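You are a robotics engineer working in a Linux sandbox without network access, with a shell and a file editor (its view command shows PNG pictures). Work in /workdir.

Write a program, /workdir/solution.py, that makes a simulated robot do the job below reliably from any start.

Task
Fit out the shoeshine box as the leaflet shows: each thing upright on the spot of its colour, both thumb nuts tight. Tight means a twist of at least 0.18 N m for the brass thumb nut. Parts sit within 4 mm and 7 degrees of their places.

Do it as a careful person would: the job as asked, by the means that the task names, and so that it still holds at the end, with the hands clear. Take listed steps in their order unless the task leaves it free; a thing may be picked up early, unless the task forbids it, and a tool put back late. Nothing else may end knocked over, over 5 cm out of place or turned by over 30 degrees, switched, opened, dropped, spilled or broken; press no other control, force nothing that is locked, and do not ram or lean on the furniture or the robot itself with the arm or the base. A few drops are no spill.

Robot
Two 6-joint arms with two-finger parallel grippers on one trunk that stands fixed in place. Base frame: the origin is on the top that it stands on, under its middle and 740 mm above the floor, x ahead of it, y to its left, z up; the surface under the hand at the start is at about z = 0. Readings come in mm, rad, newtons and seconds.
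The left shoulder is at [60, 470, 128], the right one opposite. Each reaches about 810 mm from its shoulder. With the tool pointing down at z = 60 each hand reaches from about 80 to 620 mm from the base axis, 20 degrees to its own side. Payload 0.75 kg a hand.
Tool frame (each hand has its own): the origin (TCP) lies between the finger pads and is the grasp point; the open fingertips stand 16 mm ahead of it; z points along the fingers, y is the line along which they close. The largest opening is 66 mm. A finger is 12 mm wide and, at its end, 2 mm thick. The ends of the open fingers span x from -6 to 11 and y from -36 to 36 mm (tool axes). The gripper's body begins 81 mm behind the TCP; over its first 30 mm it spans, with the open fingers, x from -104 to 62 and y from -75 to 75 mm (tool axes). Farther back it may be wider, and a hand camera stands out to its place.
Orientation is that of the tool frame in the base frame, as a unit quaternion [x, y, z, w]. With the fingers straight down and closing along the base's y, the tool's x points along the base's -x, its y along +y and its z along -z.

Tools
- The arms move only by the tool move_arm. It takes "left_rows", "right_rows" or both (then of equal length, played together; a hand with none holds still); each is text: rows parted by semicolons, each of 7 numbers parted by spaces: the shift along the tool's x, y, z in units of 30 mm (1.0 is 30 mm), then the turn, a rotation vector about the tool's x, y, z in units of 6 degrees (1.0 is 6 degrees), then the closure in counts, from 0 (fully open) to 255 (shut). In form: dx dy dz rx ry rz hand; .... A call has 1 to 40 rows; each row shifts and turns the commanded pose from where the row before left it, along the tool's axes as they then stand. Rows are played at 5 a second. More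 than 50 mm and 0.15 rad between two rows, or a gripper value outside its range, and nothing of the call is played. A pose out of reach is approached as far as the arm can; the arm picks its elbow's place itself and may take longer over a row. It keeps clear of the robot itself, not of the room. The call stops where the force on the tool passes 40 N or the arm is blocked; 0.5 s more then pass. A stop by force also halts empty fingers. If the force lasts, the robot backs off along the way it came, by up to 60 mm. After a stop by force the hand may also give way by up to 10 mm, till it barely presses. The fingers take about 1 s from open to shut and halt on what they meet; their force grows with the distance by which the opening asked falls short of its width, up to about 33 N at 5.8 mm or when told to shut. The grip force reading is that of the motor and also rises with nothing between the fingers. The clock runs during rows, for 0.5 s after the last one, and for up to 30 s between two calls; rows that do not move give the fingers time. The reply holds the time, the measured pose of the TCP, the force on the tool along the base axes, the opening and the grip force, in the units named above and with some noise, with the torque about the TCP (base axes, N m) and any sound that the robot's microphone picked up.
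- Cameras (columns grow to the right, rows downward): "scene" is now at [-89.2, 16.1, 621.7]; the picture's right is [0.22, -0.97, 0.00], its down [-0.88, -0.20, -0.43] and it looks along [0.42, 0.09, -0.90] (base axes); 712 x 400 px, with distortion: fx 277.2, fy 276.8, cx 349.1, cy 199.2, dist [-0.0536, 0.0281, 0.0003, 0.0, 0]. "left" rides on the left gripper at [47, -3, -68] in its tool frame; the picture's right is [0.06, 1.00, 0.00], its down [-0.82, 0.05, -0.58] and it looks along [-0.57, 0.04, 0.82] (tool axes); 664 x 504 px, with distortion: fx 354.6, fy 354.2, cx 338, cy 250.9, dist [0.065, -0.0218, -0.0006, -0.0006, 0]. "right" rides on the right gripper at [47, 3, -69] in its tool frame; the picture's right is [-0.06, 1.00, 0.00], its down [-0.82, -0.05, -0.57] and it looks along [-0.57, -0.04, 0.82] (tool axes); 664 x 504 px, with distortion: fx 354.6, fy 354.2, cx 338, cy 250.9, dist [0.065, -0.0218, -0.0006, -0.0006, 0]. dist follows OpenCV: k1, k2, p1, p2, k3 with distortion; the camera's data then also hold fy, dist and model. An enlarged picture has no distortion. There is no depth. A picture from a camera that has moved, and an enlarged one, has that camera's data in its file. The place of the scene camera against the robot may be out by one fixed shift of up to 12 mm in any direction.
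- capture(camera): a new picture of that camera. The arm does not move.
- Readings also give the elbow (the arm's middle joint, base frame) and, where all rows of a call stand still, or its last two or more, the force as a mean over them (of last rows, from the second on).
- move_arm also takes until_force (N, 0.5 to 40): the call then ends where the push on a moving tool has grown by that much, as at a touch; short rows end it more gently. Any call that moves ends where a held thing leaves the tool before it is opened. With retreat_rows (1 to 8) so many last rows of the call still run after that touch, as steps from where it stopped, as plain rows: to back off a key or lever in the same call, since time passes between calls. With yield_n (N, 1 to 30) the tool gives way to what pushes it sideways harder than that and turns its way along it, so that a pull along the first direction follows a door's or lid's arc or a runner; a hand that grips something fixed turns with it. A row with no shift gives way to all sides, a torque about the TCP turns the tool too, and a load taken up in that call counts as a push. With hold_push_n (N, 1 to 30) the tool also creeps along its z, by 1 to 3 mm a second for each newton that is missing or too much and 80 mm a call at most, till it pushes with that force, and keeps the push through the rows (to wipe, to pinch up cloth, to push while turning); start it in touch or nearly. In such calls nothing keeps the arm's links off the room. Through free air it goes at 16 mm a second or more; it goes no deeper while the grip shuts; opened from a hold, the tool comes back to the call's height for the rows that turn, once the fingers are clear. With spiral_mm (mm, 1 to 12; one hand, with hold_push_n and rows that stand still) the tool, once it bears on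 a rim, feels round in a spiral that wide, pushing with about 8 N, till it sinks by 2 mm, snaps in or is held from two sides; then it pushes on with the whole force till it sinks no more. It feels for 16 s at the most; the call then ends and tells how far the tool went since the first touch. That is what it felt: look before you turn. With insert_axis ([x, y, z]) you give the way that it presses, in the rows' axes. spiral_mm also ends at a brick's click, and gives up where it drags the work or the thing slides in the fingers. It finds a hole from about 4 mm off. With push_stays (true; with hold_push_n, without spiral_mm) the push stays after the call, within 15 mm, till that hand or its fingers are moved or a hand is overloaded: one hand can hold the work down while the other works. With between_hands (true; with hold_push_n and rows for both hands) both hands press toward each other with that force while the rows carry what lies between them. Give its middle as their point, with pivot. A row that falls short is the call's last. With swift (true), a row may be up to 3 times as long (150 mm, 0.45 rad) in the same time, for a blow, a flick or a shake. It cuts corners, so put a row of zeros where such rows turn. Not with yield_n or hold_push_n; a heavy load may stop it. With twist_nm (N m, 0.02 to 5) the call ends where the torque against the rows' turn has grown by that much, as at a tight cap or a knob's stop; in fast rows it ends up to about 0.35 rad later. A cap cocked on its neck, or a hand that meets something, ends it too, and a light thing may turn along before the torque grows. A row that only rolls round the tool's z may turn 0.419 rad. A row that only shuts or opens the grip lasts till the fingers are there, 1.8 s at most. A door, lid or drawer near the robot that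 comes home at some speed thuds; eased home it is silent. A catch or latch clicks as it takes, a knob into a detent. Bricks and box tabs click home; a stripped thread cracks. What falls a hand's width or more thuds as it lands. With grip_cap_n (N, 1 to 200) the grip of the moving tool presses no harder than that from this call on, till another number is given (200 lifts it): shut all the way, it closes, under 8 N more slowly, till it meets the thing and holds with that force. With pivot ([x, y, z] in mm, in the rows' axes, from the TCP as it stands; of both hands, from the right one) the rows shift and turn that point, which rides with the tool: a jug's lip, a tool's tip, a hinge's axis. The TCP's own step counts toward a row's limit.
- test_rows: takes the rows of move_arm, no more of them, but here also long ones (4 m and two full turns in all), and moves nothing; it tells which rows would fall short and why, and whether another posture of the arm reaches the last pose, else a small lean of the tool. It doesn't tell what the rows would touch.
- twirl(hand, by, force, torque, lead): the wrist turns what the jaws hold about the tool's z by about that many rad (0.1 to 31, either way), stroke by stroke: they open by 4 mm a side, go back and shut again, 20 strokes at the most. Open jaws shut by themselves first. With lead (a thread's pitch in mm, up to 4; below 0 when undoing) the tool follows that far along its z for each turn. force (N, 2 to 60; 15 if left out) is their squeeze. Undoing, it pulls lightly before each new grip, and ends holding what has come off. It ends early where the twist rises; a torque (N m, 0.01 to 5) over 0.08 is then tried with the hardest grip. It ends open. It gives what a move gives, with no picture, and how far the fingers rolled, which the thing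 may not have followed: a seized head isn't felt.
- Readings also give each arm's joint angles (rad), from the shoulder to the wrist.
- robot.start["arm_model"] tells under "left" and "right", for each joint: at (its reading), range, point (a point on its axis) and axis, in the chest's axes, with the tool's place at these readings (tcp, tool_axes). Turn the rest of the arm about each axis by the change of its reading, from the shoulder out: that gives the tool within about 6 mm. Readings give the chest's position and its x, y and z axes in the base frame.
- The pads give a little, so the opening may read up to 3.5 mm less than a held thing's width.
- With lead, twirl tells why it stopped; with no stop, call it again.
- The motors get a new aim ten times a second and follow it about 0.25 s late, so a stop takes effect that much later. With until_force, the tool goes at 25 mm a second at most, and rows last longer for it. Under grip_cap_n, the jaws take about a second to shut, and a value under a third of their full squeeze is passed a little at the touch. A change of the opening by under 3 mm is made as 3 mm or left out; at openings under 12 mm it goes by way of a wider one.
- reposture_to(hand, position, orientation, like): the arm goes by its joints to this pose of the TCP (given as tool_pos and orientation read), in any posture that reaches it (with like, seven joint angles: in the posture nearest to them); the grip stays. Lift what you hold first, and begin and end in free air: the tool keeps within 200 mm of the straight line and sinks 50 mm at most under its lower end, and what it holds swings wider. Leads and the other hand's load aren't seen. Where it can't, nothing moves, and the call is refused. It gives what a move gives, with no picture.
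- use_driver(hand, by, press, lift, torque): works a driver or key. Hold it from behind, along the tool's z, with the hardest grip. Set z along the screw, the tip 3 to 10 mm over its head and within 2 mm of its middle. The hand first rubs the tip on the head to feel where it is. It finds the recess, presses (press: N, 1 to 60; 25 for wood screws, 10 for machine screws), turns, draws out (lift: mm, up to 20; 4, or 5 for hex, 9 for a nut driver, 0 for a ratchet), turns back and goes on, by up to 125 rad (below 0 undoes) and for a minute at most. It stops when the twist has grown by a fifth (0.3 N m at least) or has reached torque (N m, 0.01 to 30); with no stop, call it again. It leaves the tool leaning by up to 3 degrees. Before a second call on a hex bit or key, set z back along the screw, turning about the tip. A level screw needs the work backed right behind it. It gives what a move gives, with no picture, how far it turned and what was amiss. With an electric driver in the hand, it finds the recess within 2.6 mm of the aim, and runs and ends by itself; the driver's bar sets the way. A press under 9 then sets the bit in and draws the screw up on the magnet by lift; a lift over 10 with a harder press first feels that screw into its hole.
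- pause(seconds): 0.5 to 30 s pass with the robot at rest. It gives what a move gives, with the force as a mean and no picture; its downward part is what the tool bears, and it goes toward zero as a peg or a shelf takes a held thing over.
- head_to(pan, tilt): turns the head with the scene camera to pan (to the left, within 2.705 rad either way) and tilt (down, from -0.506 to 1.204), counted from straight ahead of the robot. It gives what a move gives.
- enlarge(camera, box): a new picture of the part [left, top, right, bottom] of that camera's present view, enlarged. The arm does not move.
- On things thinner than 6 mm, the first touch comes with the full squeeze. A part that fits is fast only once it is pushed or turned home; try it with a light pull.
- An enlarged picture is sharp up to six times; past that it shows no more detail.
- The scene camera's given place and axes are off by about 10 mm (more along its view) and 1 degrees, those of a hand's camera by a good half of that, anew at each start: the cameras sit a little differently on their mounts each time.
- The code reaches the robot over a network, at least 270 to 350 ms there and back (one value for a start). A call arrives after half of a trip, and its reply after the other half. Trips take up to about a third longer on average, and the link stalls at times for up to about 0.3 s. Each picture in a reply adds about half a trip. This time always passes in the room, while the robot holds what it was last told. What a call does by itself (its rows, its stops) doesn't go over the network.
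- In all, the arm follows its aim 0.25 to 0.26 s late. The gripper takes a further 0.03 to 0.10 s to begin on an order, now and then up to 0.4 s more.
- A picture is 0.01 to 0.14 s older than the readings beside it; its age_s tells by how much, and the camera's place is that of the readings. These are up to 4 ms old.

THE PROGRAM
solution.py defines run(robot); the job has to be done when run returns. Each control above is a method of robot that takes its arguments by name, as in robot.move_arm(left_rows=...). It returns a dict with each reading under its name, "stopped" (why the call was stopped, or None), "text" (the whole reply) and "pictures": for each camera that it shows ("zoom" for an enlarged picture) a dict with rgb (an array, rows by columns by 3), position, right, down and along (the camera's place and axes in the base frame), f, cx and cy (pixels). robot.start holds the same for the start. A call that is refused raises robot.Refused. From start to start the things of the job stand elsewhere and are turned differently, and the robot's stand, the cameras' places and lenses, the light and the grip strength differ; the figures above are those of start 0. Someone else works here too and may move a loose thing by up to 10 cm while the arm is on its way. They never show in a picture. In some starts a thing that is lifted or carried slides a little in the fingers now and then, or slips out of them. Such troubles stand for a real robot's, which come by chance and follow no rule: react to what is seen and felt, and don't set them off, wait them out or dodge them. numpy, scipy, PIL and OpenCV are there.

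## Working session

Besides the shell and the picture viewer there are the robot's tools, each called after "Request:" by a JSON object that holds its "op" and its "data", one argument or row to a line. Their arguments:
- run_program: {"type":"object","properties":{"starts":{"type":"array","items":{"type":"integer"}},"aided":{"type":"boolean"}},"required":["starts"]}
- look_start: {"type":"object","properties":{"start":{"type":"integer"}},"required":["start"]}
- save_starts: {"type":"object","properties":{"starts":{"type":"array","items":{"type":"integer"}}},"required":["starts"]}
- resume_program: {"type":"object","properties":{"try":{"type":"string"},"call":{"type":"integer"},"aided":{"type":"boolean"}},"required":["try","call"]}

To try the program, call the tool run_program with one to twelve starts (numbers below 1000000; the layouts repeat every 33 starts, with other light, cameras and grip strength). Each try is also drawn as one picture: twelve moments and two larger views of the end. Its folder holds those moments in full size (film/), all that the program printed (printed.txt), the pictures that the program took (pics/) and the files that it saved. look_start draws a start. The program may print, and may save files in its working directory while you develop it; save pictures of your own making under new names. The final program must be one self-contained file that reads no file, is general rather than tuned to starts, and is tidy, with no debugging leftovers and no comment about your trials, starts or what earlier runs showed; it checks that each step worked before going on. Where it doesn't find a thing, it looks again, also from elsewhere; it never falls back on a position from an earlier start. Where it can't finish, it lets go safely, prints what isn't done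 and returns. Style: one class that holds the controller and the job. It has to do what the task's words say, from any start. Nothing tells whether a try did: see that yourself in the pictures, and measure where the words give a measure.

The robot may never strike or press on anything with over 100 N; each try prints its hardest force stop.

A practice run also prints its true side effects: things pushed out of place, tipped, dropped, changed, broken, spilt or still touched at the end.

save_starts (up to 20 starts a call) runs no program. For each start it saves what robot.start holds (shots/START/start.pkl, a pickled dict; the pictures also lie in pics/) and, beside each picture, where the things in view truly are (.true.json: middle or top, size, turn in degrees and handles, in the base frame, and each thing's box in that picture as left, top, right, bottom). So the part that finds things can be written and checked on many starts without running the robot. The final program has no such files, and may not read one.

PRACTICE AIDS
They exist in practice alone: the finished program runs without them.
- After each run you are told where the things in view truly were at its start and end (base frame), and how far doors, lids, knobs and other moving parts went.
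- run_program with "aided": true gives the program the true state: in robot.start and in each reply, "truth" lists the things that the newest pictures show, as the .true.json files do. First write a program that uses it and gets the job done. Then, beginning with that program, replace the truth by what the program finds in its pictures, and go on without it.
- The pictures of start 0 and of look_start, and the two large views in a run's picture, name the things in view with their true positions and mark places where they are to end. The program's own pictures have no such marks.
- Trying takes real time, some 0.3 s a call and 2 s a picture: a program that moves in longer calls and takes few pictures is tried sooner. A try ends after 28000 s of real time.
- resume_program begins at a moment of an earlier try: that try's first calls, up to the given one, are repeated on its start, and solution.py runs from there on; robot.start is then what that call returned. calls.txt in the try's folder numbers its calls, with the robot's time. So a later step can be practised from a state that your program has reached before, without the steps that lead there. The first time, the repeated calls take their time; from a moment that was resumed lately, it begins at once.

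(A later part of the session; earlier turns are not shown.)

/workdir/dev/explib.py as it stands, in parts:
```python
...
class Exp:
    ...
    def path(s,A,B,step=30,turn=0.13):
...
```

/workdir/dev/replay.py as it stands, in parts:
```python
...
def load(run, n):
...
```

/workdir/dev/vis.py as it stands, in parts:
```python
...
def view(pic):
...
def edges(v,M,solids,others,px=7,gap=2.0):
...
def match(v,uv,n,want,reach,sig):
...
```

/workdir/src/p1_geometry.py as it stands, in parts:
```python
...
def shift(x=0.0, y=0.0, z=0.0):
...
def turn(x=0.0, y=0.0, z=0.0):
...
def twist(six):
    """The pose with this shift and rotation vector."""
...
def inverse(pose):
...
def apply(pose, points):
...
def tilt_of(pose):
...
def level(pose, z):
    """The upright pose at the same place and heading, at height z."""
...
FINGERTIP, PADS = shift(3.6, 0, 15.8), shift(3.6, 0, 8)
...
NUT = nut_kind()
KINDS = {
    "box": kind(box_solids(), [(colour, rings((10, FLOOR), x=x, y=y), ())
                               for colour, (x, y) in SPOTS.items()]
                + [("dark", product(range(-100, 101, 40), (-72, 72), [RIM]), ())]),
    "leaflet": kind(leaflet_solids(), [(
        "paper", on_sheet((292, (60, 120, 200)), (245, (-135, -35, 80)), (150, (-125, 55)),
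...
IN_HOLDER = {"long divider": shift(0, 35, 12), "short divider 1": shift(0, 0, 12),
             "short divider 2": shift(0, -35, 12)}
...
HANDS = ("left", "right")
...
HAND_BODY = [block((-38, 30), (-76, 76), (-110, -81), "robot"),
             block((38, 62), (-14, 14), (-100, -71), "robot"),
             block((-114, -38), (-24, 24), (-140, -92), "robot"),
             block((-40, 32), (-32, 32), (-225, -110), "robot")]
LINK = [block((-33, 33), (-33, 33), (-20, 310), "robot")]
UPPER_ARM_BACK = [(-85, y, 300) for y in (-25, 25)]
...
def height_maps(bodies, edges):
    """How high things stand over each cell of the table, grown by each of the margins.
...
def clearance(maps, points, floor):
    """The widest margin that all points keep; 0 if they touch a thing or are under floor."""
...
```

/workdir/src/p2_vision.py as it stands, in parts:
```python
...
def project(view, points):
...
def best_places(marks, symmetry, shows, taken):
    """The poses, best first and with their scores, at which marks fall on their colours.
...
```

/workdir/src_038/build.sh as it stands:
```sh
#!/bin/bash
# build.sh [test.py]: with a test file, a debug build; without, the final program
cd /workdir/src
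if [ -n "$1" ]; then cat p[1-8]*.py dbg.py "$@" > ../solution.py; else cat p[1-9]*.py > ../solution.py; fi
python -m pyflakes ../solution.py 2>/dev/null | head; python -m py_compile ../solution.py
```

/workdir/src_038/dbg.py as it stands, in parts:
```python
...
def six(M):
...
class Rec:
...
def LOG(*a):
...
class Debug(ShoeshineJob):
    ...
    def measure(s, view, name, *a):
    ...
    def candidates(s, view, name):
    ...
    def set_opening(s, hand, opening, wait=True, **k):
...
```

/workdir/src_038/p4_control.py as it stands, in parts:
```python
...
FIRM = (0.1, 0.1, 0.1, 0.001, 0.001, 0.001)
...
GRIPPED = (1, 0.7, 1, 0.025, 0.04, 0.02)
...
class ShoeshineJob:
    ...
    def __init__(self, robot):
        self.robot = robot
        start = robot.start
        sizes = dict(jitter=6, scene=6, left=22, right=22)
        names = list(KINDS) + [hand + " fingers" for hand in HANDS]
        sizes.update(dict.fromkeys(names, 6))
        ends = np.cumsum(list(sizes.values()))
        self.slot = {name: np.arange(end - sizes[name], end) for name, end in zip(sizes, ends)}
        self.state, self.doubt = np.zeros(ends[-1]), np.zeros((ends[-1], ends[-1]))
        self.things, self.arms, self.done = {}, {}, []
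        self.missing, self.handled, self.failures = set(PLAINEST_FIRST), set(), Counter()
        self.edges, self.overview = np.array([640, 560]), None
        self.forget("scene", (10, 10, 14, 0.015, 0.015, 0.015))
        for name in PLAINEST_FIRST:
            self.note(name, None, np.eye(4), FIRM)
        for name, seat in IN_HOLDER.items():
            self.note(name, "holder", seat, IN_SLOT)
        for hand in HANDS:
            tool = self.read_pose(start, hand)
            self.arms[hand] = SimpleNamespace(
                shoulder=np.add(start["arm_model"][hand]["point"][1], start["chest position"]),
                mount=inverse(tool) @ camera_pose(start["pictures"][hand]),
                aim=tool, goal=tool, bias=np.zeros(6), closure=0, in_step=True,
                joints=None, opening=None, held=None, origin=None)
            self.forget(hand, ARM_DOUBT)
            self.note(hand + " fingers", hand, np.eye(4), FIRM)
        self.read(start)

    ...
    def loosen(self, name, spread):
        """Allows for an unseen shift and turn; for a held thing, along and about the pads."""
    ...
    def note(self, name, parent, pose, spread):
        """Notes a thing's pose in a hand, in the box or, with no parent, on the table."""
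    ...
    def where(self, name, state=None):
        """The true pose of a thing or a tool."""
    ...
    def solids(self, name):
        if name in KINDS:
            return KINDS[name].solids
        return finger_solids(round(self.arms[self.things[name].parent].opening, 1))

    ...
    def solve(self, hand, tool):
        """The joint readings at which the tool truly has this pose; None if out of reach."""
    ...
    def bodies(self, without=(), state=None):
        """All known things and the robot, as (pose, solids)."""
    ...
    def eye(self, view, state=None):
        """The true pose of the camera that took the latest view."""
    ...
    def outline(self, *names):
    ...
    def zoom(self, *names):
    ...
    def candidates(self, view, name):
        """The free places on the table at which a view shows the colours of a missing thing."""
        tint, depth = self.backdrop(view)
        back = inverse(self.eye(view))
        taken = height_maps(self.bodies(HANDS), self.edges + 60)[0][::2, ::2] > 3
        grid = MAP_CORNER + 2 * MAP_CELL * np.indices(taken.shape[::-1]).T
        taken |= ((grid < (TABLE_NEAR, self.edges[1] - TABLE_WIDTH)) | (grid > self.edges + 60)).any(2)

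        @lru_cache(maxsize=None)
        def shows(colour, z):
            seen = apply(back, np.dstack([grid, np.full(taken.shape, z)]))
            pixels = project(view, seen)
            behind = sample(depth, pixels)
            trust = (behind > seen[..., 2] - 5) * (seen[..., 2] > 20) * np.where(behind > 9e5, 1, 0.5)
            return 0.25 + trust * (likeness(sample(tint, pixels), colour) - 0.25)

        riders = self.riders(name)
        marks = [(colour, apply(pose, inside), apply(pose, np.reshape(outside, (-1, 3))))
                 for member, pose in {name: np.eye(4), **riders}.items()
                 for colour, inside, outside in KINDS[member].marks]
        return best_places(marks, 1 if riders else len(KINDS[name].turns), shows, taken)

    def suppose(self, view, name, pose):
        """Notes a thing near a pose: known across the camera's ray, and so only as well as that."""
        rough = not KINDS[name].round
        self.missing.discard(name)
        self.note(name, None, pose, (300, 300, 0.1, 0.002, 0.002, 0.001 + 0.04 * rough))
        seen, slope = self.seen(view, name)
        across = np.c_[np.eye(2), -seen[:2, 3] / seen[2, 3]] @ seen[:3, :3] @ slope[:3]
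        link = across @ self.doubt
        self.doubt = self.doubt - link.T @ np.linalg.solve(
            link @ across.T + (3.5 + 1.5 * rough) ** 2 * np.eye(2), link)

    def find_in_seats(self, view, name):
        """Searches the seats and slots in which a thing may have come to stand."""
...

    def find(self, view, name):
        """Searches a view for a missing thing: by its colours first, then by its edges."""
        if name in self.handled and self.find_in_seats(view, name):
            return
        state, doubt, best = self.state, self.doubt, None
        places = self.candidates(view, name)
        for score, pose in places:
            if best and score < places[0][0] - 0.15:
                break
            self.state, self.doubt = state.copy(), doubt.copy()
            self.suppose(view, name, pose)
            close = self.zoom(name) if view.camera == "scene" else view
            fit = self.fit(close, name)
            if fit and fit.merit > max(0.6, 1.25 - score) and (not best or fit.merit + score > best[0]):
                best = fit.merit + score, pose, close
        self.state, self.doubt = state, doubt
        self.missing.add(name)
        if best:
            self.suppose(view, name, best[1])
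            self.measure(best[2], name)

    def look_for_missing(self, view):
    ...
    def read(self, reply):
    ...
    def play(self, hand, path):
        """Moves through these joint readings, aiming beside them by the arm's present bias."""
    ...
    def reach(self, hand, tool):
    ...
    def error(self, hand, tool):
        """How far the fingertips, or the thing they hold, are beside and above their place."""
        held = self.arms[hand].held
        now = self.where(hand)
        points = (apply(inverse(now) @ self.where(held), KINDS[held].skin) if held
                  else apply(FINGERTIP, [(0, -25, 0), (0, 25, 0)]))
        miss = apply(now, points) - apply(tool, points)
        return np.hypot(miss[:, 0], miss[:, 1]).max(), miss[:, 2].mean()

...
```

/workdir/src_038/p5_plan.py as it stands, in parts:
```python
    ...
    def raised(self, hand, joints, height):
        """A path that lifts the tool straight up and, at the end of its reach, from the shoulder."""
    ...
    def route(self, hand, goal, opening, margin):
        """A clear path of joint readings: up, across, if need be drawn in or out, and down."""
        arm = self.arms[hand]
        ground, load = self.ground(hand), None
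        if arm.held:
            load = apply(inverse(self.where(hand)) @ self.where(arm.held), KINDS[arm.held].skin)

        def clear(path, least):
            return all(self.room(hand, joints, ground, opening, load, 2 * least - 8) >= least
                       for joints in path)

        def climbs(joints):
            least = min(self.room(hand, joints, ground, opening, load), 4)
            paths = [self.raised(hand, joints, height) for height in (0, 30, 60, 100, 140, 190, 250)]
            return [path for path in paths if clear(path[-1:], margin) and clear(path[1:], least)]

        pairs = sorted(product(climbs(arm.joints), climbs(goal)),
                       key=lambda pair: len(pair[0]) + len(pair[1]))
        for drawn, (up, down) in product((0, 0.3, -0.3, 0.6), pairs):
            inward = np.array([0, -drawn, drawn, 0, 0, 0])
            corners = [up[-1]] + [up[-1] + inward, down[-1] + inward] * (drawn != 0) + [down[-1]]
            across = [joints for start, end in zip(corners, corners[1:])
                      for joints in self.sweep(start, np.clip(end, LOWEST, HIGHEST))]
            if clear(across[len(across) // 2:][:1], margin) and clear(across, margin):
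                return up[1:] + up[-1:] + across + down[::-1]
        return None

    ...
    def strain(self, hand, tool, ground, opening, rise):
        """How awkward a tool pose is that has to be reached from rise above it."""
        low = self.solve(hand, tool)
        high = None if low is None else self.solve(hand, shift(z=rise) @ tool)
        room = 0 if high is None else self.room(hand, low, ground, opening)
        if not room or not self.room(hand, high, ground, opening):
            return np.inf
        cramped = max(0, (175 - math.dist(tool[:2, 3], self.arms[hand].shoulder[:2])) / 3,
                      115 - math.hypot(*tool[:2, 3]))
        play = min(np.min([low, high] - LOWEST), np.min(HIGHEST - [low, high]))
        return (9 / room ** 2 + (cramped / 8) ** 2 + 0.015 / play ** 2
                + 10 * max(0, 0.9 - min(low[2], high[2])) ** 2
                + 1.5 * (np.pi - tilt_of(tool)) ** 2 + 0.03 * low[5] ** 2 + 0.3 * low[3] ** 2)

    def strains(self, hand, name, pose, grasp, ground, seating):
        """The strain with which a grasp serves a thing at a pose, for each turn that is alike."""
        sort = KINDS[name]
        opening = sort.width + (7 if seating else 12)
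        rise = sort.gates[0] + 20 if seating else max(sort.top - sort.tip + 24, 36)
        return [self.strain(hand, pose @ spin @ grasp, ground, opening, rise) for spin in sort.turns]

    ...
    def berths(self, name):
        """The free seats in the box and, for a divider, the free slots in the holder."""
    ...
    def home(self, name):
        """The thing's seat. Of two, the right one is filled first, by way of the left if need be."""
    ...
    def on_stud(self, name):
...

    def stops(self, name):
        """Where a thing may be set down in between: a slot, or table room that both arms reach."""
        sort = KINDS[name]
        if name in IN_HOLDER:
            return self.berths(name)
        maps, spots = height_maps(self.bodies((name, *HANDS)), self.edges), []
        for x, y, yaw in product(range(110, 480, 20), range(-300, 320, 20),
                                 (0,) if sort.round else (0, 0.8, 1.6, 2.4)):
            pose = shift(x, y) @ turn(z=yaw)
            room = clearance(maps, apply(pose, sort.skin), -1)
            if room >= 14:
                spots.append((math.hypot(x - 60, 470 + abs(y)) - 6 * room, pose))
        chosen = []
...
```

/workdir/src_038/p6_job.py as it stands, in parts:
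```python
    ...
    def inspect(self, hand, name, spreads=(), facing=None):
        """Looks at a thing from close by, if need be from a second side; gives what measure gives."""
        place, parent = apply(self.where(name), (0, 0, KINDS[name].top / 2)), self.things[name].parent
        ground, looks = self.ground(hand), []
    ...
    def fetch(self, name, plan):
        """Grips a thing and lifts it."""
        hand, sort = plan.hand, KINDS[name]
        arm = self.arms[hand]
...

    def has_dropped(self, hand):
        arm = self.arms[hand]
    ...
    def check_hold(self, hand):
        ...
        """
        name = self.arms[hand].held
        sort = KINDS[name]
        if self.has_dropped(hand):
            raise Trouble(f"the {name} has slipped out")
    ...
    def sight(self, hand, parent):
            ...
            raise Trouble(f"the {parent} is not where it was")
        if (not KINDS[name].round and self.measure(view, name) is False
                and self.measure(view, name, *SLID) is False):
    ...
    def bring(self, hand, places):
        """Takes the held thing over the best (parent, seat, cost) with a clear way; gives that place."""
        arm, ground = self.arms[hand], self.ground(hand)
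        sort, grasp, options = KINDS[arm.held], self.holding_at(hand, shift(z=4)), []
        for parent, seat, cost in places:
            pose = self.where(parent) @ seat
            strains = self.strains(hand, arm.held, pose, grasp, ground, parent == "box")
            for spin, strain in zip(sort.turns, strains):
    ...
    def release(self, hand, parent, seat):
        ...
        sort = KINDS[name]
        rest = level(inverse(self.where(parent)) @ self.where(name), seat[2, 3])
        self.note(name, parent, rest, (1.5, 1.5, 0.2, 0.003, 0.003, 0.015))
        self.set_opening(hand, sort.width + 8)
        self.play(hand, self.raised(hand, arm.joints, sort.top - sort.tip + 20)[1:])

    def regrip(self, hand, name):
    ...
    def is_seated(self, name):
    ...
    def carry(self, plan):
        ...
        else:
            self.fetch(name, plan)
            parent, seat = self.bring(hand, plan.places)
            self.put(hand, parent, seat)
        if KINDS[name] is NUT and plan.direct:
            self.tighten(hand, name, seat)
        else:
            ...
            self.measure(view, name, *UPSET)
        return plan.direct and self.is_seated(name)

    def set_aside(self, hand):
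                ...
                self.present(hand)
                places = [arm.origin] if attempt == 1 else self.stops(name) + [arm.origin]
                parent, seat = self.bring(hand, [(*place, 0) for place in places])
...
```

```bash
cd /workdir/src; cat dbg.py t3.py t10.py; cat ../dev/replay.py ../dev/plan_all.py; cat ../tmp/lg.sh ../tmp/sec.sh
```

```text
import pickle, time, os
np.set_printoptions(precision=2, suppress=True, linewidth=200)
TRUE = {'shoeshine box': ['box'], 'long divider': ['long divider'], 'short divider': ['short divider 1', 'short divider 2'],
        'blue cleaner bottle': ['blue bottle'], 'white whitener bottle': ['white bottle'], 'yellow dauber brush': ['brush'],
        'black cream jar': ['black jar'], 'red cream jar': ['red jar'], 'green cream jar': ['green jar'], 'bridge bar': ['bar'],
        'green footrest': ['footrest'], 'brass thumb nut': ['nut 1', 'nut 2'], 'leaflet': ['leaflet'], 'wooden divider holder': ['holder']}
def true_poses(truth):
    out = {}; left = {k: list(v) for k, v in TRUE.items()}
    for t in truth:
        if left.get(t['name']):
            n = left[t['name']].pop(0); M = shift(t['centre'][0], t['centre'][1], t['foot_top_z'][0]) @ turn(z=math.radians(t['yaw']))
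            out[n] = M @ shift(y=-96.5) @ turn(z=-np.pi / 2) if n == 'leaflet' else M
    return out
def six(M):
    d = untwist(M); return '[%.1f %.1f %.1f | %.1f %.1f %.1f]' % (*d[:3], *np.degrees(d[3:]))
class Rec:
    def __init__(s, robot): s._r = robot; s.n = 0; s.start = robot.start; s.Refused = getattr(robot, 'Refused', Exception); s.pics = []; s.truth = None; s.t = 0
    def __getattr__(s, k):
        f = getattr(s._r, k)
        def call(**a):
            r = f(**a); s.n += 1; s.t = r.get('time', s.t)
            if r.get('truth'): s.truth = r['truth']
            if k == 'pause': LOG('      pause', r['left_moment'][2], r['right_moment'][2])
            if r.get('stopped') or 'out of reach' in r.get('text', '') or 'sound' in r.get('text', '').lower() or r.get('sounds'):
                LOG(s.n, k, 'STOP' if r.get('stopped') else '', r.get('stopped'), ' / '.join(l for l in r['text'].split('\n') if not l.startswith(('left_', 'right_', 'chest', 'head', 'time', 'left j', 'right j')))[:400])
            return r
        return call
_log = []
def LOG(*a):
    with open('log.txt', 'a') as f: print(*a, file=f)
class Debug(ShoeshineJob):
    def __init__(s, robot):
        s.shown = None; s.count = 0; super().__init__(Rec(robot)); s.robot.truth = robot.start.get('truth')
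    def flush(s):
        if s.shown is not None: cv2.imwrite('v%03d_%s.jpg' % (s.shown[2], s.shown[0].camera), s.shown[1]); s.shown = None
    def snap(s, camera, around=None):
        s.flush(); v = super().snap(camera, around); v.number = s.robot.n
        if s.keep and not os.path.exists('/workdir/tmp/nokeep'): pickle.dump(dict(view={**vars(v), 'image': None, 'slopes': {}}, job={k: x for k, x in vars(s).items() if k not in ('robot', 'shown', 'overview', 'reply', 'trace', 'fits')}, truth=s.robot.truth), open('s%03d.pkl' % v.number, 'wb'))
        s.shown = (v, cv2.resize(v.rgb[:, :, ::-1], None, fx=1.5, fy=1.5, interpolation=cv2.INTER_CUBIC), v.number); return v
    keep = True; fits = []
    def fit(s, view, name):
        t = time.time(); f = super().fit(view, name)
        if f:
            s.fits.append('%.2f n%d s%.1f %s' % (f.share, len(f.edges.found), f.surprise, six(twist(f.move)) if f.surprise > 1.5 or s.fits else ''))
            if s.shown is not None and s.shown[0] is view and len(s.fits) == 1:
                px = project(view, apply(inverse(s.eye(view)) @ s.where(name) @ twist(f.move), f.edges.points))
                for p, ok in zip(px, f.edges.found): cv2.circle(s.shown[1], tuple(np.round(((p + .5) * 1.5 - .5) * 16).astype(int).tolist()), 18, (0, 255, 0) if ok else (0, 0, 255), -1, cv2.LINE_AA, 4)
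        return f
    def align(s, hand, tool, *a, **k):
        s.trace = []; ok = super().align(hand, tool, *a, **k); LOG('  %d align %s' % (s.robot.n, ' '.join('%.1f/%.1f(%.0f)' % e for e in s.trace))); return ok
    trace = []; verbose = False
    def error(s, hand, tool):
        e = super().error(hand, tool); t = (*e, s.reply[hand + '_contact_force'][2])
        if s.verbose and (not s.trace or s.trace[-1] != t):
            W = turn(z=s.arms[hand].joints[0]); now = s.where(hand); d = now @ inverse(tool)
            LOG('      err rad/tan/z %s rot %s' % (W[:3, :3].T @ (now - tool)[:3, 3], np.degrees(W[:3, :3].T @ untwist(d)[3:])))
        if not s.trace or s.trace[-1] != t: s.trace.append(t)
        return e
    def from_truth(s, names=None):
        for n, M in true_poses(s.robot.truth).items():
            if n not in s.things: s.note(n, None, M, (3, 3, .1, .002, .002, .001 if KINDS[n].round else .03))
        for n in KINDS:
            if 'divider' in n and n in s.things and 'holder' in s.things and s.things[n].parent is None:
                y = 35 * round((inverse(s.where('holder')) @ s.where(n))[1, 3] / 35); s.note(n, 'holder', shift(0, y, 12), (1, .5, .1, .01, .002, .006))
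    def off(s, name):
        if name not in KINDS or name == 'leaflet' or not s.robot.truth: return ''
        c = apply(s.where(name), (0, 0, KINDS[name].top / 2)); key = [k for k, v in TRUE.items() if name in v][0]
        ts = [t for t in s.robot.truth if t['name'] == key]
        if not ts: return ''
        t = min(ts, key=lambda t: np.linalg.norm(c - t['centre'])); d = c - t['centre']
        return 'OFF %.1f %.1f %.1f' % tuple(d) + ('' if KINDS[name].round else ' yaw %.1f' % ((np.degrees(yaw_of(s.where(name))) - t.get('yaw', 0) + 90) % 180 - 90))
    def measure(s, view, name, *a):
        s.fits = []; ok = super().measure(view, name, *a)
        LOG('   %d %s sees %s: %s  %s  %s' % (s.robot.n, view.camera, name, ok, ' // '.join(s.fits), s.off(name))); return ok
    def carry(s, p):
        LOG('== %d t%d PLAN %s %s cost %.1f direct %s grasp %s' % (s.robot.n, s.robot.t, p.name, p.hand, p.cost, p.direct, six(p.grasp)))
        try: ok = super().carry(p)
        except Trouble as t: LOG('TROUBLE', s.robot.n, t); raise
        LOG('DONE' if ok else 'STOPOVER' if not p.direct else 'MISPLACED', p.name, six(inverse(s.where('box') @ p.places[0][1]) @ s.where(p.name)) if p.direct else six(s.where(p.name))); return ok
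    def recover(s):
        LOG('RECOVER', s.robot.n)
        try: super().recover()
        except Trouble as t: LOG('TROUBLE in recover', s.robot.n, t); raise
    def present(s, hand): LOG('PRESENT', s.robot.n); super().present(hand)
    def review(s):
        before = set(s.done); super().review()
        if before - set(s.done): LOG('REVOKED', before - set(s.done))
    def set_aside(s, hand): LOG('SET ASIDE', s.robot.n); super().set_aside(hand)
    def candidates(s, view, name):
        c = super().candidates(view, name); s.fits = []; LOG('   %d %s seeks %s:' % (s.robot.n, view.camera, name), ' '.join('%.2f@%d,%d' % (a, *P[:2, 3]) for a, P in c)); return c
    def find(s, view, name):
        super().find(view, name)
        if name in s.missing: LOG('   NOT FOUND', name, ' // '.join(s.fits))
    def find_edges(s, view): super().find_edges(view); LOG('walls', s.edges)
    def spin(s, hand, angle, pace=0.4, **k):
        r = super().spin(hand, angle, pace, **k)
        if abs(angle) < 0.1: LOG('  twist %.2f lag %.3f opening %.1f' % (s.reply[hand + '_moment'][2], joints_for(s.arms[hand].shoulder, s.arms[hand].aim)[5] - s.arms[hand].joints[5], s.arms[hand].opening), 'q6 %.2f' % s.arms[hand].joints[5])
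        return r
    def shuffle(s, hand, tool, *a):
        super().shuffle(hand, tool, *a); LOG('  %d shuffle %.1f/%.1f f %s' % (s.robot.n, *s.error(hand, tool), s.reply[hand + '_contact_force']))
    def verdict(s):
        s.snap('scene'); s.flush()
        if not s.robot.truth: return
        T = true_poses(s.robot.truth); out = []
        for n in STEPS:
            if n not in T: out.append(n + ' unseen'); continue
            M = inverse(T['box']) @ T[n]; k = KINDS[n]
            d, a = min((np.linalg.norm((M - seat)[:3, 3]), min(abs(np.degrees(yaw_of(inverse(seat @ t) @ M))) for t in k.turns)) for seat in k.seats)
            out.append('%s %.1f' % (n.replace('divider', 'div').replace(' bottle', '').replace(' jar', ''), d) + ('(%.1f %.1f %.1f)' % tuple((M - k.seats[0])[:3, 3]) if k.round and k is not NUT else '' if k.round else '/%.0f' % a) + ('!!' if d > 3.9 or not k.round and a > 6 else ''))
        LOG('VERDICT t%d' % s.robot.t, ', '.join(out))
    def lower(s, hand, tool, *a, **k):
        s.trace = []; ok = super().lower(hand, tool, *a, **k); LOG('  %d lower %s %s f %s' % (s.robot.n, ok, ' '.join('%.1f/%.1f(%.0f)' % e for e in s.trace), s.reply[hand + '_contact_force'])); return ok
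    def set_opening(s, hand, opening, wait=True, **k):
        super().set_opening(hand, opening, wait, **k)
        if wait: LOG('  %d opening %.1f -> %.1f force %.1f' % (s.robot.n, opening, s.arms[hand].opening, s.reply[hand + '_grip_force']))
    def check_hold(s, hand):
        v = super().check_hold(hand); n = s.arms[hand].held; LOG('  in hand', six(inverse(s.where(n)) @ s.where(hand) @ FINGERTIP @ turn(y=np.pi)), 'opening', s.arms[hand].opening); return v
    @classmethod
    def resume(cls, robot, run, n, overview=4):
        j = cls.__new__(cls); j.shown = None; d = pickle.load(open('/workdir/runs/%s/s%03d.pkl' % (run, n), 'rb'))
        vars(j).update(d['job']); j.robot = Rec(robot); j.robot.n = n; j.robot.truth = d['truth']
        j.overview = SimpleNamespace(**pickle.load(open('/workdir/runs/%s/s%03d.pkl' % (run, overview), 'rb'))['view'])
        j.overview.image = cv2.GaussianBlur(j.overview.rgb.astype(np.float32) / 20, (0, 0), 0.7); j.read(j.robot.pause(seconds=0.5)); return j
def run(robot):
    j = Debug(robot); j.run(); j.verdict()
def run(robot):
    j = Debug(robot); j.survey()
    k = int(abs(robot.start['left_tool_pos'][0]) * 10) % 3
    names = [['long divider', 'short divider 2', 'short divider 1'][k], 'brush', 'white bottle', 'blue bottle', 'nut 1', 'nut 2', 'footrest', 'bar']
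    for name in names:
        try:
            plan = j.plan(name); hand = plan.hand; arm = j.arms[hand]
            LOG('== %d t%d PLAN %s %s' % (j.robot.n, j.robot.t, name, hand))
            j.park(HANDS[hand == 'left']); j.fetch(name, plan)
            j.play(hand, j.raised(hand, arm.joints, 45)[1:])
            place = j.where(name)[:3, 3] * (1, 1, 0)
            j.set_opening(hand, arm.opening + 5, wait=False)
            j.play(hand, j.raised(hand, arm.joints, 60)[1:])
            arm.held = None; j.note(name, None, level(j.where(name), 0), FIRM)
            j.set_opening(hand, 66); j.snap(hand); j.park(hand)
            j.snap('scene', place + 130 * np.vstack([np.eye(3)[:2], -np.eye(3)[:2]])); LOG('DROPPED', name, j.robot.n)
        except Trouble as t:
            LOG('TROUBLE', j.robot.n, t)
            with suppress(Trouble): j.recover()
    j.verdict()
import sys, pickle, importlib.util
spec = importlib.util.spec_from_file_location('sol', '/workdir/solution.py'); S = importlib.util.module_from_spec(spec); sys.modules['sol'] = S; spec.loader.exec_module(S)
globals().update({k: v for k, v in vars(S).items() if not k.startswith('__')})
def load(run, n):
    d = pickle.load(open('/workdir/runs/%s/s%03d.pkl' % (run, n), 'rb'))
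    j = S.ShoeshineJob.__new__(S.ShoeshineJob); j.edges = np.array([740, 596]); j.missing = set(); vars(j).update(d['job'])
    v = SimpleNamespace(**d['view']); v.image = cv2.GaussianBlur(v.rgb.astype(np.float32) / 20, (0, 0), 0.7); v.slopes = {}
    return j, v
def overlay(j, v, names, fits, out, scale=1.5):
    im = cv2.resize(v.rgb[:, :, ::-1], None, fx=scale, fy=scale, interpolation=cv2.INTER_CUBIC)
    for name, f in zip(names, fits):
        if not f: continue
        px = project(v, apply(inverse(j.eye(v)) @ j.where(name) @ twist(f.move), f.edges.points))
        for p, ok in zip(px, f.edges.found): cv2.circle(im, tuple(np.round(((p + .5) * scale - .5) * 16).astype(int).tolist()), 18, (0, 255, 0) if ok else (0, 0, 255), -1, cv2.LINE_AA, 4)
    cv2.imwrite(out, im)
def desc(f): return 'hidden' if not f else 'share %.2f n %d surprise %.1f move %s sd %s' % (f.share, len(f.edges.found), f.surprise, six(twist(f.move)), np.sqrt(np.diag(f.covariance)[:3]))
import sys; sys.path.insert(0,'/workdir/dev')
from colstat import *
import time
D=pickle.load(open('/workdir/dev/set.pkl','rb'))
def job(s):
    d=D[s]; j,v=setup(d); j.missing=set(PLAINEST_FIRST)-set(d['T']); T=d['T']
    j.state[:]=0
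    if (inverse(T['holder'])@T['long divider'])[1,3]<0: j.things['holder'].pose=T['holder']@turn(z=np.pi)
    for n,seat in IN_HOLDER.items(): j.note(n,'holder',seat,FIRM)
    j.state[j.slot['scene']]=d['cam']; j.find_edges(v); j.state[:]=0
    for h in HANDS:
        p=j.arms[h].shoulder+(250,-20*np.sign(j.arms[h].shoulder[1]),160); j.arms[h].joints=j.solve(h,shift(*p)@j.facing(h,p))
    return j
if __name__=='__main__':
  for s in map(int,sys.argv[1:]):
    j=job(s); out=[]; t=time.time()
    for step in STEPS:
        txt=''
        for k in range(3):
            p=min((j.plan(n) for n in STEPS if KINDS[n] is KINDS[step] and n not in j.done),key=lambda p:p.cost); n=p.name
            if p.cost==np.inf: txt+='FAIL'; j.note(n,*j.home(n),FIRM); break
            txt+='%s%d'%(p.hand[0].upper(),round(np.degrees(np.pi-tilt_of(p.grasp))))+('' if KINDS[n].round else '@%d'%p.grasp[0,3])+(('(%.1f)'%p.cost if p.cost>2 else '') if p.direct else '>')
            j.note(n,*min(p.places,key=lambda q:q[2])[:2],FIRM)
            if p.direct: break
        j.done.append(n); out.append(txt)
    print(s,j.edges,' '.join(out),'%.0fs'%(time.time()-t),flush=True)
#!/bin/bash
# brief log: lg.sh run [from-pattern]
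sed -n "/${2:-PLAN}/,\$p" /workdir/runs/$1/log.txt | grep -v "sees box: True" | grep -v "err rad" | grep -vP "sees .*: True  (0\.[89]\d|1\.00) n\d+ s[012]\.\d[^/]*(//.*)?OFF -?[01]\.\d -?[01]\.\d -?[01]\.\d" | sed 's/ f \[.*//; s/  */ /g' | cut -c1-200
#!/bin/bash
# sec.sh run from to : log lines with call numbers in the range
awk -v a=$2 -v b=$3 '{ for(i=1;i<=2;i++) if ($i ~ /^[0-9]+$/) { n=$i+0; break } } n>=a && n<=b' /workdir/runs/$1/log.txt | sed 's/  */ /g' | cut -c1-${4:-190}
```

```bash
cd /workdir/src && python - <<'EOF'
import re
def sub(path, pairs):
    s = open(path).read()
    for a, b in pairs:
        assert s.count(a) == 1, (path, a, s.count(a))
        s = s.replace(a, b)
    open(path, 'w').write(s)

sub('p4_control.py', [
("        self.things, self.arms, self.done = {}, {}, []\n", "        self.kinds, self.things, self.arms, self.done = dict(KINDS), {}, {}, []\n"),
("            return KINDS[name].solids\n", "            return self.kinds[name].solids\n"),
("""                 for colour, inside, outside in KINDS[member].marks]
        return best_places(marks, 1 if riders else len(KINDS[name].turns), shows, taken)""",
"""                 for colour, inside, outside in self.kinds[member].marks]
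        return best_places(marks, 1 if riders else len(self.kinds[name].turns), shows, taken)"""),
("""        rough = not KINDS[name].round
        self.missing.discard(name)
        self.note(name, None, pose, (300, 300, 0.1, 0.002, 0.002, 0.001 + 0.04 * rough))
""", """        rough = not self.kinds[name].round
        heading = 0.001 if not rough else 0.2 if self.kinds[name].righted else 0.04
        self.missing.discard(name)
        self.note(name, None, pose, (300, 300, 0.1, 0.002, 0.002, heading))
"""),
("""    def find(self, view, name):
        \"\"\"Searches a view for a missing thing: by its colours first, then by its edges.\"\"\"
        if name in self.handled and self.find_in_seats(view, name):
            return
        state, doubt, best = self.state, self.doubt, None
        places = self.candidates(view, name)
        for score, pose in places:
            if best and score < places[0][0] - 0.15:
                break
            self.state, self.doubt = state.copy(), doubt.copy()
            self.suppose(view, name, pose)
            close = self.zoom(name) if view.camera == "scene" else view
            fit = self.fit(close, name)
            if fit and fit.merit > max(0.6, 1.25 - score) and (not best or fit.merit + score > best[0]):
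                best = fit.merit + score, pose, close
        self.state, self.doubt = state, doubt
        self.missing.add(name)
        if best:
            self.suppose(view, name, best[1])
            self.measure(best[2], name)
""", """    def guesses(self, view, name, sort):
        \"\"\"Where a view may show a missing thing that lies so: by its colours, then by its edges.\"\"\"
        self.kinds[name] = sort
        state, doubt, guesses = self.state, self.doubt, []
        places = self.candidates(view, name)
        for score, pose in places:
            if guesses and score < places[0][0] - 0.15:
                break
            self.state, self.doubt = state.copy(), doubt.copy()
            self.suppose(view, name, pose)
            close = self.zoom(name) if view.camera == "scene" else view
            fit = self.fit(close, name)
            if fit and fit.merit > max(0.6, 1.25 - score):
                guesses.append(SimpleNamespace(merit=fit.merit + score, sort=sort, pose=pose, view=close))
        self.state, self.doubt, self.kinds[name] = state, doubt, KINDS[name]
        self.missing.add(name)
        return guesses

    def find(self, view, name):
        \"\"\"Searches a view for a missing thing; once the work has begun, it may have fallen over.\"\"\"
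        self.kinds[name] = KINDS[name]
        if name in self.handled and self.find_in_seats(view, name):
            return
        guesses = self.guesses(view, name, KINDS[name])
        if name in self.handled or self.handled and not guesses:
            guesses += [guess for sort in KINDS[name].falls for guess in self.guesses(view, name, sort)]
        if guesses:
            best = max(guesses, key=lambda guess: guess.merit)
            self.kinds[name] = best.sort
            self.suppose(view, name, best.pose)
            self.measure(best.view, name)
"""),
("KINDS[held].skin) if held", "self.kinds[held].skin) if held"),
])

sub('p5_plan.py', [
("            load = apply(inverse(self.where(hand)) @ self.where(arm.held), KINDS[arm.held].skin)\n",
 "            load = apply(inverse(self.where(hand)) @ self.where(arm.held), self.kinds[arm.held].skin)\n"),
("""        low = self.solve(hand, tool)
        high =""", """        low = self.solve(hand, tool) if apply(tool, HAND_CORNERS)[:, 2].min() > 9 else None
        high ="""),
("""    def strains(self, hand, name, pose, grasp, ground, seating):
        \"\"\"The strain with which a grasp serves a thing at a pose, for each turn that is alike.\"\"\"
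        sort = KINDS[name]
""", """    def strains(self, hand, sort, pose, grasp, ground, seating):
        \"\"\"The strain with which a grasp serves a thing at a pose, for each turn that is alike.\"\"\"
"""),
])
s = open('p5_plan.py').read()
s = s[:s.index('    def stops(self, name):')] + '''    def stops(self, name, sort):
        """Where a thing may be set down in between: a slot, or table room that both arms reach."""
        if name in IN_HOLDER:
            return self.berths(name)
        maps, spots = height_maps(self.bodies((name, *HANDS)), self.edges), []
        for x, y, yaw in product(range(110, 480, 20), range(-300, 320, 20),
                                 np.arange(0, 2 * np.pi / len(sort.turns), 0.8)):
            pose = shift(x, y) @ turn(z=yaw)
            room = clearance(maps, apply(pose, sort.skin), -1)
            if room >= 14:
                spots.append((math.hypot(x - 60, 470 + abs(y)) - 6 * room, (x, y), pose))
        chosen = []
        for _, place, _ in sorted(spots, key=lambda spot: spot[0]):
            if all(math.dist(place, other) > 50 for other in chosen):
                chosen.append(place)
        return [(None, pose) for _, place, pose in spots if place in chosen[:6]]

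    def plan(self, name):
        """Chooses hand and grasp for a thing, and whether it goes to its goal or to a stop first.

        The goal of an upright thing is its seat; that of a fallen one is a stop, at which it is
        set down a quarter turn nearer to upright.
        """
        sort = self.kinds[name]
        then = sort.righted or sort
        into = sort.rest @ inverse(then.rest)
        goals = self.stops(name, then) if sort.righted else [self.home(name)]
        ground = height_maps(self.bodies((name, *HANDS)), self.edges)
        ways = list(product(HANDS, range(len(sort.grasps))))
        leans = np.array([np.pi - tilt_of(sort.grasps[k]) for _, k in ways])
        levers = np.array([sort.grasps[k][0, 3] * (not sort.round) for _, k in ways])
        extra = (levers / 90) ** 2 + [1.5 * self.failures[name, hand, k] for hand, k in ways]

        def survey(pose, seating, lying=sort, frame=np.eye(4)):
            return np.array([self.strains(hand, lying, pose, frame @ sort.grasps[k], ground, seating)
                             for hand, k in ways])

        takes = survey(self.where(name), False)
        puts = np.min([survey(self.where(parent) @ seat, parent == "box", then, inverse(into)).min(1)
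                       for parent, seat in goals], axis=0, initial=np.inf)
        puts = puts + extra + 30 * leans * (sort is NUT) + (levers / 80) ** 6
        costs, stops = takes.min(1) + puts, []
        detours = np.full(len(ways), np.inf)
        if costs.min() > 2.5 and not self.on_stud(name):
            for parent, seat in self.stops(name, sort):
                there = survey(self.where(parent) @ seat, parent == "box").min(1)
                stops.append((parent, seat, (there + puts).min()))
                detours = np.minimum(detours, takes.min(1) + there + extra + stops[-1][2] + 1)
        direct = costs.min() <= detours.min()
        costs = costs if direct else detours
        (hand, k), spin = ways[costs.argmin()], sort.turns[takes[costs.argmin()].argmin()]
        return SimpleNamespace(
            name=name, hand=hand, way=k, grasp=spin @ sort.grasps[k], cost=costs.min(),
            places=[(*goal, 0) for goal in goals] if direct else stops,
            seats=direct and not sort.righted, rights=direct and sort.righted, into=spin @ into)
'''
open('p5_plan.py', 'w').write(s)

sub('p1_geometry.py', [
("LINK = [block", "HAND_CORNERS = np.vstack([body.corners for body in HAND_BODY])\nLINK = [block"),
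])

sub('p6_job.py', [
("(0, 0, KINDS[name].top / 2)), self.things[name].parent", "(0, 0, self.kinds[name].top / 2)), self.things[name].parent"),
("hand, sort = plan.hand, KINDS[name]", "hand, sort = plan.hand, self.kinds[name]"),
("""        name = self.arms[hand].held
        sort = KINDS[name]
        if self.has_dropped""", """        name = self.arms[hand].held
        sort = self.kinds[name]
        if self.has_dropped"""),
("        if (not KINDS[name].round and self.measure(view, name) is False", "        if (not self.kinds[name].round and self.measure(view, name) is False"),
("sort, grasp, options = KINDS[arm.held],", "sort, grasp, options = self.kinds[arm.held],"),
("self.strains(hand, arm.held, pose,", "self.strains(hand, sort, pose,"),
("""        sort = KINDS[name]
        gates =""", """        sort = self.kinds[name]
        gates ="""),
("""        sort = KINDS[name]
        rest = level(""", """        rest = level("""),
("""        self.set_opening(hand, sort.width + 8)
        self.play(hand, self.raised(hand, arm.joints, sort.top - sort.tip + 20)[1:])
""", """        self.set_opening(hand, self.kinds[name].width + 8)
        depth = self.outline(name)[:, 2].max() - (self.where(hand) @ FINGERTIP)[2, 3]
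        self.play(hand, self.raised(hand, arm.joints, max(depth, 0) + 22)[1:])
"""),
("""            self.fetch(name, plan)
            parent, seat = self.bring(hand, plan.places)
""", """            self.fetch(name, plan)
            if plan.rights:
                self.take_as_righted(hand, plan.into)
            parent, seat = self.bring(hand, plan.places)
"""),
("        if KINDS[name] is NUT and plan.direct:", "        if KINDS[name] is NUT and plan.seats:"),
("        return plan.direct and self.is_seated(name)", "        return plan.seats and self.is_seated(name)"),
("self.stops(name) + [arm.origin]", "self.stops(name, self.kinds[name]) + [arm.origin]"),
("""    def has_dropped(self, hand):""", """    def take_as_righted(self, hand, into):
        \"\"\"From now on, counts a fallen thing in the hand as one that is to stand a quarter turn on.\"\"\"
        arm = self.arms[hand]
        name = arm.held
        self.note(name, hand, inverse(self.where(hand)) @ self.where(name) @ into, FIRM)
        self.loosen(name, GRIPPED)
        self.kinds[name] = self.kinds[name].righted

    def has_dropped(self, hand):"""),
])
s = open('dbg.py').read()
s = s.replace("p.cost, p.direct, six(p.grasp)", "p.cost, 'RIGHTS' if p.rights else p.seats, six(p.grasp)").replace("not p.direct", "not p.seats").replace("if p.direct", "if p.seats")
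s = s.replace("vars(j).update(d['job']); j.robot = Rec(robot)", "vars(j).update(unpack(d['job'])); j.robot = Rec(robot)")
s = s.replace("job={k: x for k, x in vars(s).items() if k not in ('robot', 'shown', 'overview', 'reply', 'trace', 'fits')}", "job={**{k: x for k, x in vars(s).items() if k not in ('robot', 'shown', 'overview', 'reply', 'trace', 'fits', 'kinds')}, 'lying': {n: lying(s, n) for n in KINDS}}")
s = s.replace("_log = []\n", """def lying(j, n): return [k is j.kinds[n] for k in [KINDS[n]] + KINDS[n].falls].index(True)
def unpack(job):
    job = dict(job); how = job.pop('lying', {}); job['kinds'] = {n: ([KINDS[n]] + KINDS[n].falls)[how.get(n, 0)] for n in KINDS}; return job
""")
s = s.replace("LOG('   %d %s seeks %s:' % (s.robot.n, view.camera, name)", "LOG('   %d %s seeks %s/%d:' % (s.robot.n, view.camera, name, lying(s, name))")
s = s.replace("        if name in s.missing: LOG('   NOT FOUND', name, ' // '.join(s.fits))\n", """        if name in s.missing: LOG('   NOT FOUND', name, ' // '.join(s.fits))
        elif lying(s, name): LOG('   FALLEN', name, lying(s, name), six(s.where(name)))
    def guesses(s, view, name, sort):
        g = super().guesses(view, name, sort)
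        if s.handled: LOG('      guesses', ' '.join('%.2f' % x.merit for x in g), ' | ', ' // '.join(f[:16] for f in s.fits))
        return g
""")
s = s.replace("c = apply(s.where(name), (0, 0, KINDS[name].top / 2))", "c = apply(s.where(name) @ s.kinds[name].rest, (0, 0, KINDS[name].top / 2))")
open('dbg.py', 'w').write(s)
s = open('../dev/replay.py').read()
s = s.replace("vars(j).update(d['job'])", "vars(j).update(S.unpack(d['job']))")
open('../dev/replay.py', 'w').write(s)
s = open('../dev/plan_all.py').read()
s = s.replace("p.direct", "p.seats")
open('../dev/plan_all.py', 'w').write(s)
EOF
./build.sh t3.py; cat ../dev/colstat.py | head -30; grep -H DROPPED ../runs/039_*/log.txt | sed 's/.*start//; s/.log.txt:DROPPED//' | tr '\n' ';'; nproc
```

```text
import sys; sys.path.insert(0,'/workdir/dev')
from replay import *
import json, os
def setup(d, names=None):
    st=pickle.load(open(f'/workdir/shots/{d["s"]}/start.pkl','rb')); j=S.ShoeshineJob(SimpleNamespace(start=st))
    j.forget('jitter',(0.1, 0.1, 0.1, 0.0004, 0.0004, 0.0004))
    for n,M in d['T'].items():
        if names is None or n in names: j.note(n,None,M,(.5,.5,.1,.001,.001,.001 if KINDS[n].round else .008))
    j.state[j.slot['scene']]=d['cam']
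    return j, make_view('scene',st['pictures']['scene'])
def ring(r,z,n=8,x=0,y=0):
    a=np.arange(n)*2*np.pi/n; return np.c_[x+r*np.cos(a),y+r*np.sin(a),0*a+z]
def relative(j,v):
    back=inverse(j.eye(v)); bodies=[(back@p,s) for p,s in j.bodies()]
    log=np.log(v.image*20+6)
    pts=apply(back,[(x,y,0) for x in range(0,720,20) for y in range(-540,600,20)]); px=project(v,pts)
    keep=(sample(v.valid,px[None])[0]>0)&(cast(v,bodies,px)[0]>1e5); px=px[keep]
    val=sample(log,px[None])[0]; size=np.array(v.rgb.shape[1::-1])
    def basis(p): u=p/size-.5; return np.stack([np.ones(u.shape[:-1]),u[...,0],u[...,1],u[...,0]**2,u[...,0]*u[...,1],u[...,1]**2],-1)
    mid=np.median(val,0); B=basis(px); co=np.zeros((6,3))
    for it in range(6):
        w=1/(1+(np.linalg.norm(val-mid-B@co,axis=1)/.12)**4)
        co=np.linalg.solve((B.T*w)@B+np.diag([0,.3,.3,.3,.3,.3]),(B.T*w)@(val-mid))
    grid=np.stack(np.meshgrid(np.arange(size[0]),np.arange(size[1])),-1)
    return log-mid-basis(grid)@co, bodies
if __name__=='__main__':
    M={'red lid':('red jar',ring(10,55.6)),'green lid':('green jar',ring(10,55.6)),'black lid':('black jar',ring(10,55.6)),'blue cap':('blue bottle',ring(5,94.8)),'white cap':('white bottle',ring(5,94.8)),
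       'blue sh':('blue bottle',ring(15,74)),'white sh':('white bottle',ring(15,74)),
       'brush top':('brush',ring(4,75)),'brush fl':('brush',ring(12,30.5)),'nut':('nut 1',ring(9.5,16)),'nut2':('nut 2',ring(9.5,16)),'bar':('bar',np.array([(x,0,12) for x in(-100,-70,0,70,100)])),
       'sole':('footrest',np.array([(x,0,12) for x in(-70,-60,-15,-5,33,68)])),'floor':('box',np.array([(x,y,12) for x in(-40,40) for y in(-30,0,30)])),'rim':('box',np.array([(x,y,46) for x in(-60,0,60) for y in(-72,72)])),
2 long divider 57;2 brush 78;2 blue bottle 122;2 nut 2 152;2 footrest 172;2 bar 194;26 short divider 2 69;26 brush 88;26 white bottle 110;26 blue bottle 132;26 nut 1 152;26 nut 2 173;26 footrest 193;26 bar 213;27 short divider 1 73;27 brush 94;27 white bottle 116;27 blue bottle 139;27 nut 1 161;27 footrest 189;27 bar 209;28 short divider 1 64;28 brush 85;28 white bottle 107;28 blue bottle 129;28 nut 1 149;28 nut 2 168;28 footrest 188;28 bar 209;4 short divider 1 61;4 brush 81;4 white bottle 102;4 blue bottle 124;4 nut 1 145;4 nut 2 163;4 footrest 182;4 bar 202;5 long divider 61;5 brush 82;5 white bottle 104;5 blue bottle 127;5 nut 1 146;5 nut 2 166;5 footrest 186;5 bar 206;2
```

```bash
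cd /workdir && cat > dev/fall_find.py <<'EOF'
import sys; sys.path.insert(0,'/workdir/dev')
from replay import *
import re, time
tiles=[]
for run in sys.argv[1:]:
    for line in open(f'/workdir/runs/{run}/log.txt'):
        m=re.match(r'DROPPED (.*) (\d+)$',line)
        if not m or not KINDS[m[1]].falls: continue
        name,n=m[1],int(m[2]); j,v=load(run,n); j.zoom=lambda *a: v; j.missing={name}; j.find_in_seats=lambda *a: False
        t=time.time(); out=[]
        og=j.guesses
        def gs(view,name,sort):
            g=og(view,name,sort); out.append('/'.join('%.2f'%x.merit for x in g) or '-'); return g
        j.guesses=gs; j.find(v,name)
        txt='%s %s: %s -> %s'%(run[9:],name,' | '.join(out),'MISSING' if name in j.missing else lying(j,name))
        print(txt,'%.1fs'%(time.time()-t),flush=True)
        im=cv2.resize(v.rgb[:,:,::-1],None,fx=1.5,fy=1.5,interpolation=cv2.INTER_CUBIC); c=np.array(im.shape[1::-1])/2
        if name not in j.missing:
            f=j.fit(v,name); px=project(v,apply(inverse(j.eye(v))@j.where(name)@twist(f.move),f.edges.points)); c=px.mean(0)*1.5
            for p,ok in zip(px,f.edges.found): cv2.circle(im,tuple(np.round(((p+.5)*1.5-.5)*16).astype(int).tolist()),18,(0,255,0) if ok else (0,0,255),-1,cv2.LINE_AA,4)
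        tile=cv2.getRectSubPix(im,(260,220),tuple(map(float,c))); cv2.putText(tile,txt.split(':')[0]+txt.split('->')[1],(3,14),0,.45,(0,0,0),1); tiles.append(tile)
while len(tiles)%6: tiles.append(tiles[0]*0)
cv2.imwrite('/workdir/tmp/a.png',np.vstack([np.hstack(tiles[i:i+6]) for i in range(0,len(tiles),6)]))
EOF
python dev/fall_find.py 039_start{2,26,27,28,4,5}
```

```text
2 brush: - | 1.84 -> 1 1.2s
2 blue bottle: - | - -> MISSING 0.6s
2 nut 2: 1.42 | 1.38 | 1.77 -> 2 1.0s
26 brush: - | 1.30 -> 1 1.1s
26 white bottle: - | - -> MISSING 1.2s
26 blue bottle: - | 1.57 -> 1 0.9s
26 nut 1: 1.98 | - | 1.76 -> 0 1.0s
26 nut 2: - | - | 1.27 -> 2 0.9s
27 brush: - | 1.92 -> 1 1.0s
27 white bottle: 1.31 | - -> 0 1.7s
27 blue bottle: - | 1.68 -> 1 1.0s
27 nut 1: 1.83 | - | 1.64 -> 0 1.1s
28 brush: - | 1.96 -> 1 0.9s
28 white bottle: - | 1.75 -> 1 0.9s
28 blue bottle: - | 1.71 -> 1 0.9s
28 nut 1: 1.87 | 1.67/1.65 | 1.71 -> 0 1.0s
28 nut 2: 1.88 | 1.65/1.62 | 1.75 -> 0 1.1s
4 brush: - | 1.81 -> 1 0.8s
4 white bottle: 1.59 | - -> 0 1.4s
4 blue bottle: - | 1.53 -> 1 0.9s
4 nut 1: - | 1.50/1.81/1.63/1.87 | - -> 1 1.0s
4 nut 2: - | - | - -> MISSING 0.7s
5 brush: - | 1.63 -> 1 0.9s
5 white bottle: - | 1.77 -> 1 1.0s
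5 blue bottle: - | 1.72 -> 1 1.3s
5 nut 1: 1.47 | 1.65/1.60 | 1.99 -> 2 0.9s
5 nut 2: 1.98 | 1.64/1.59 | 1.99/1.82 -> 2 0.9s
```

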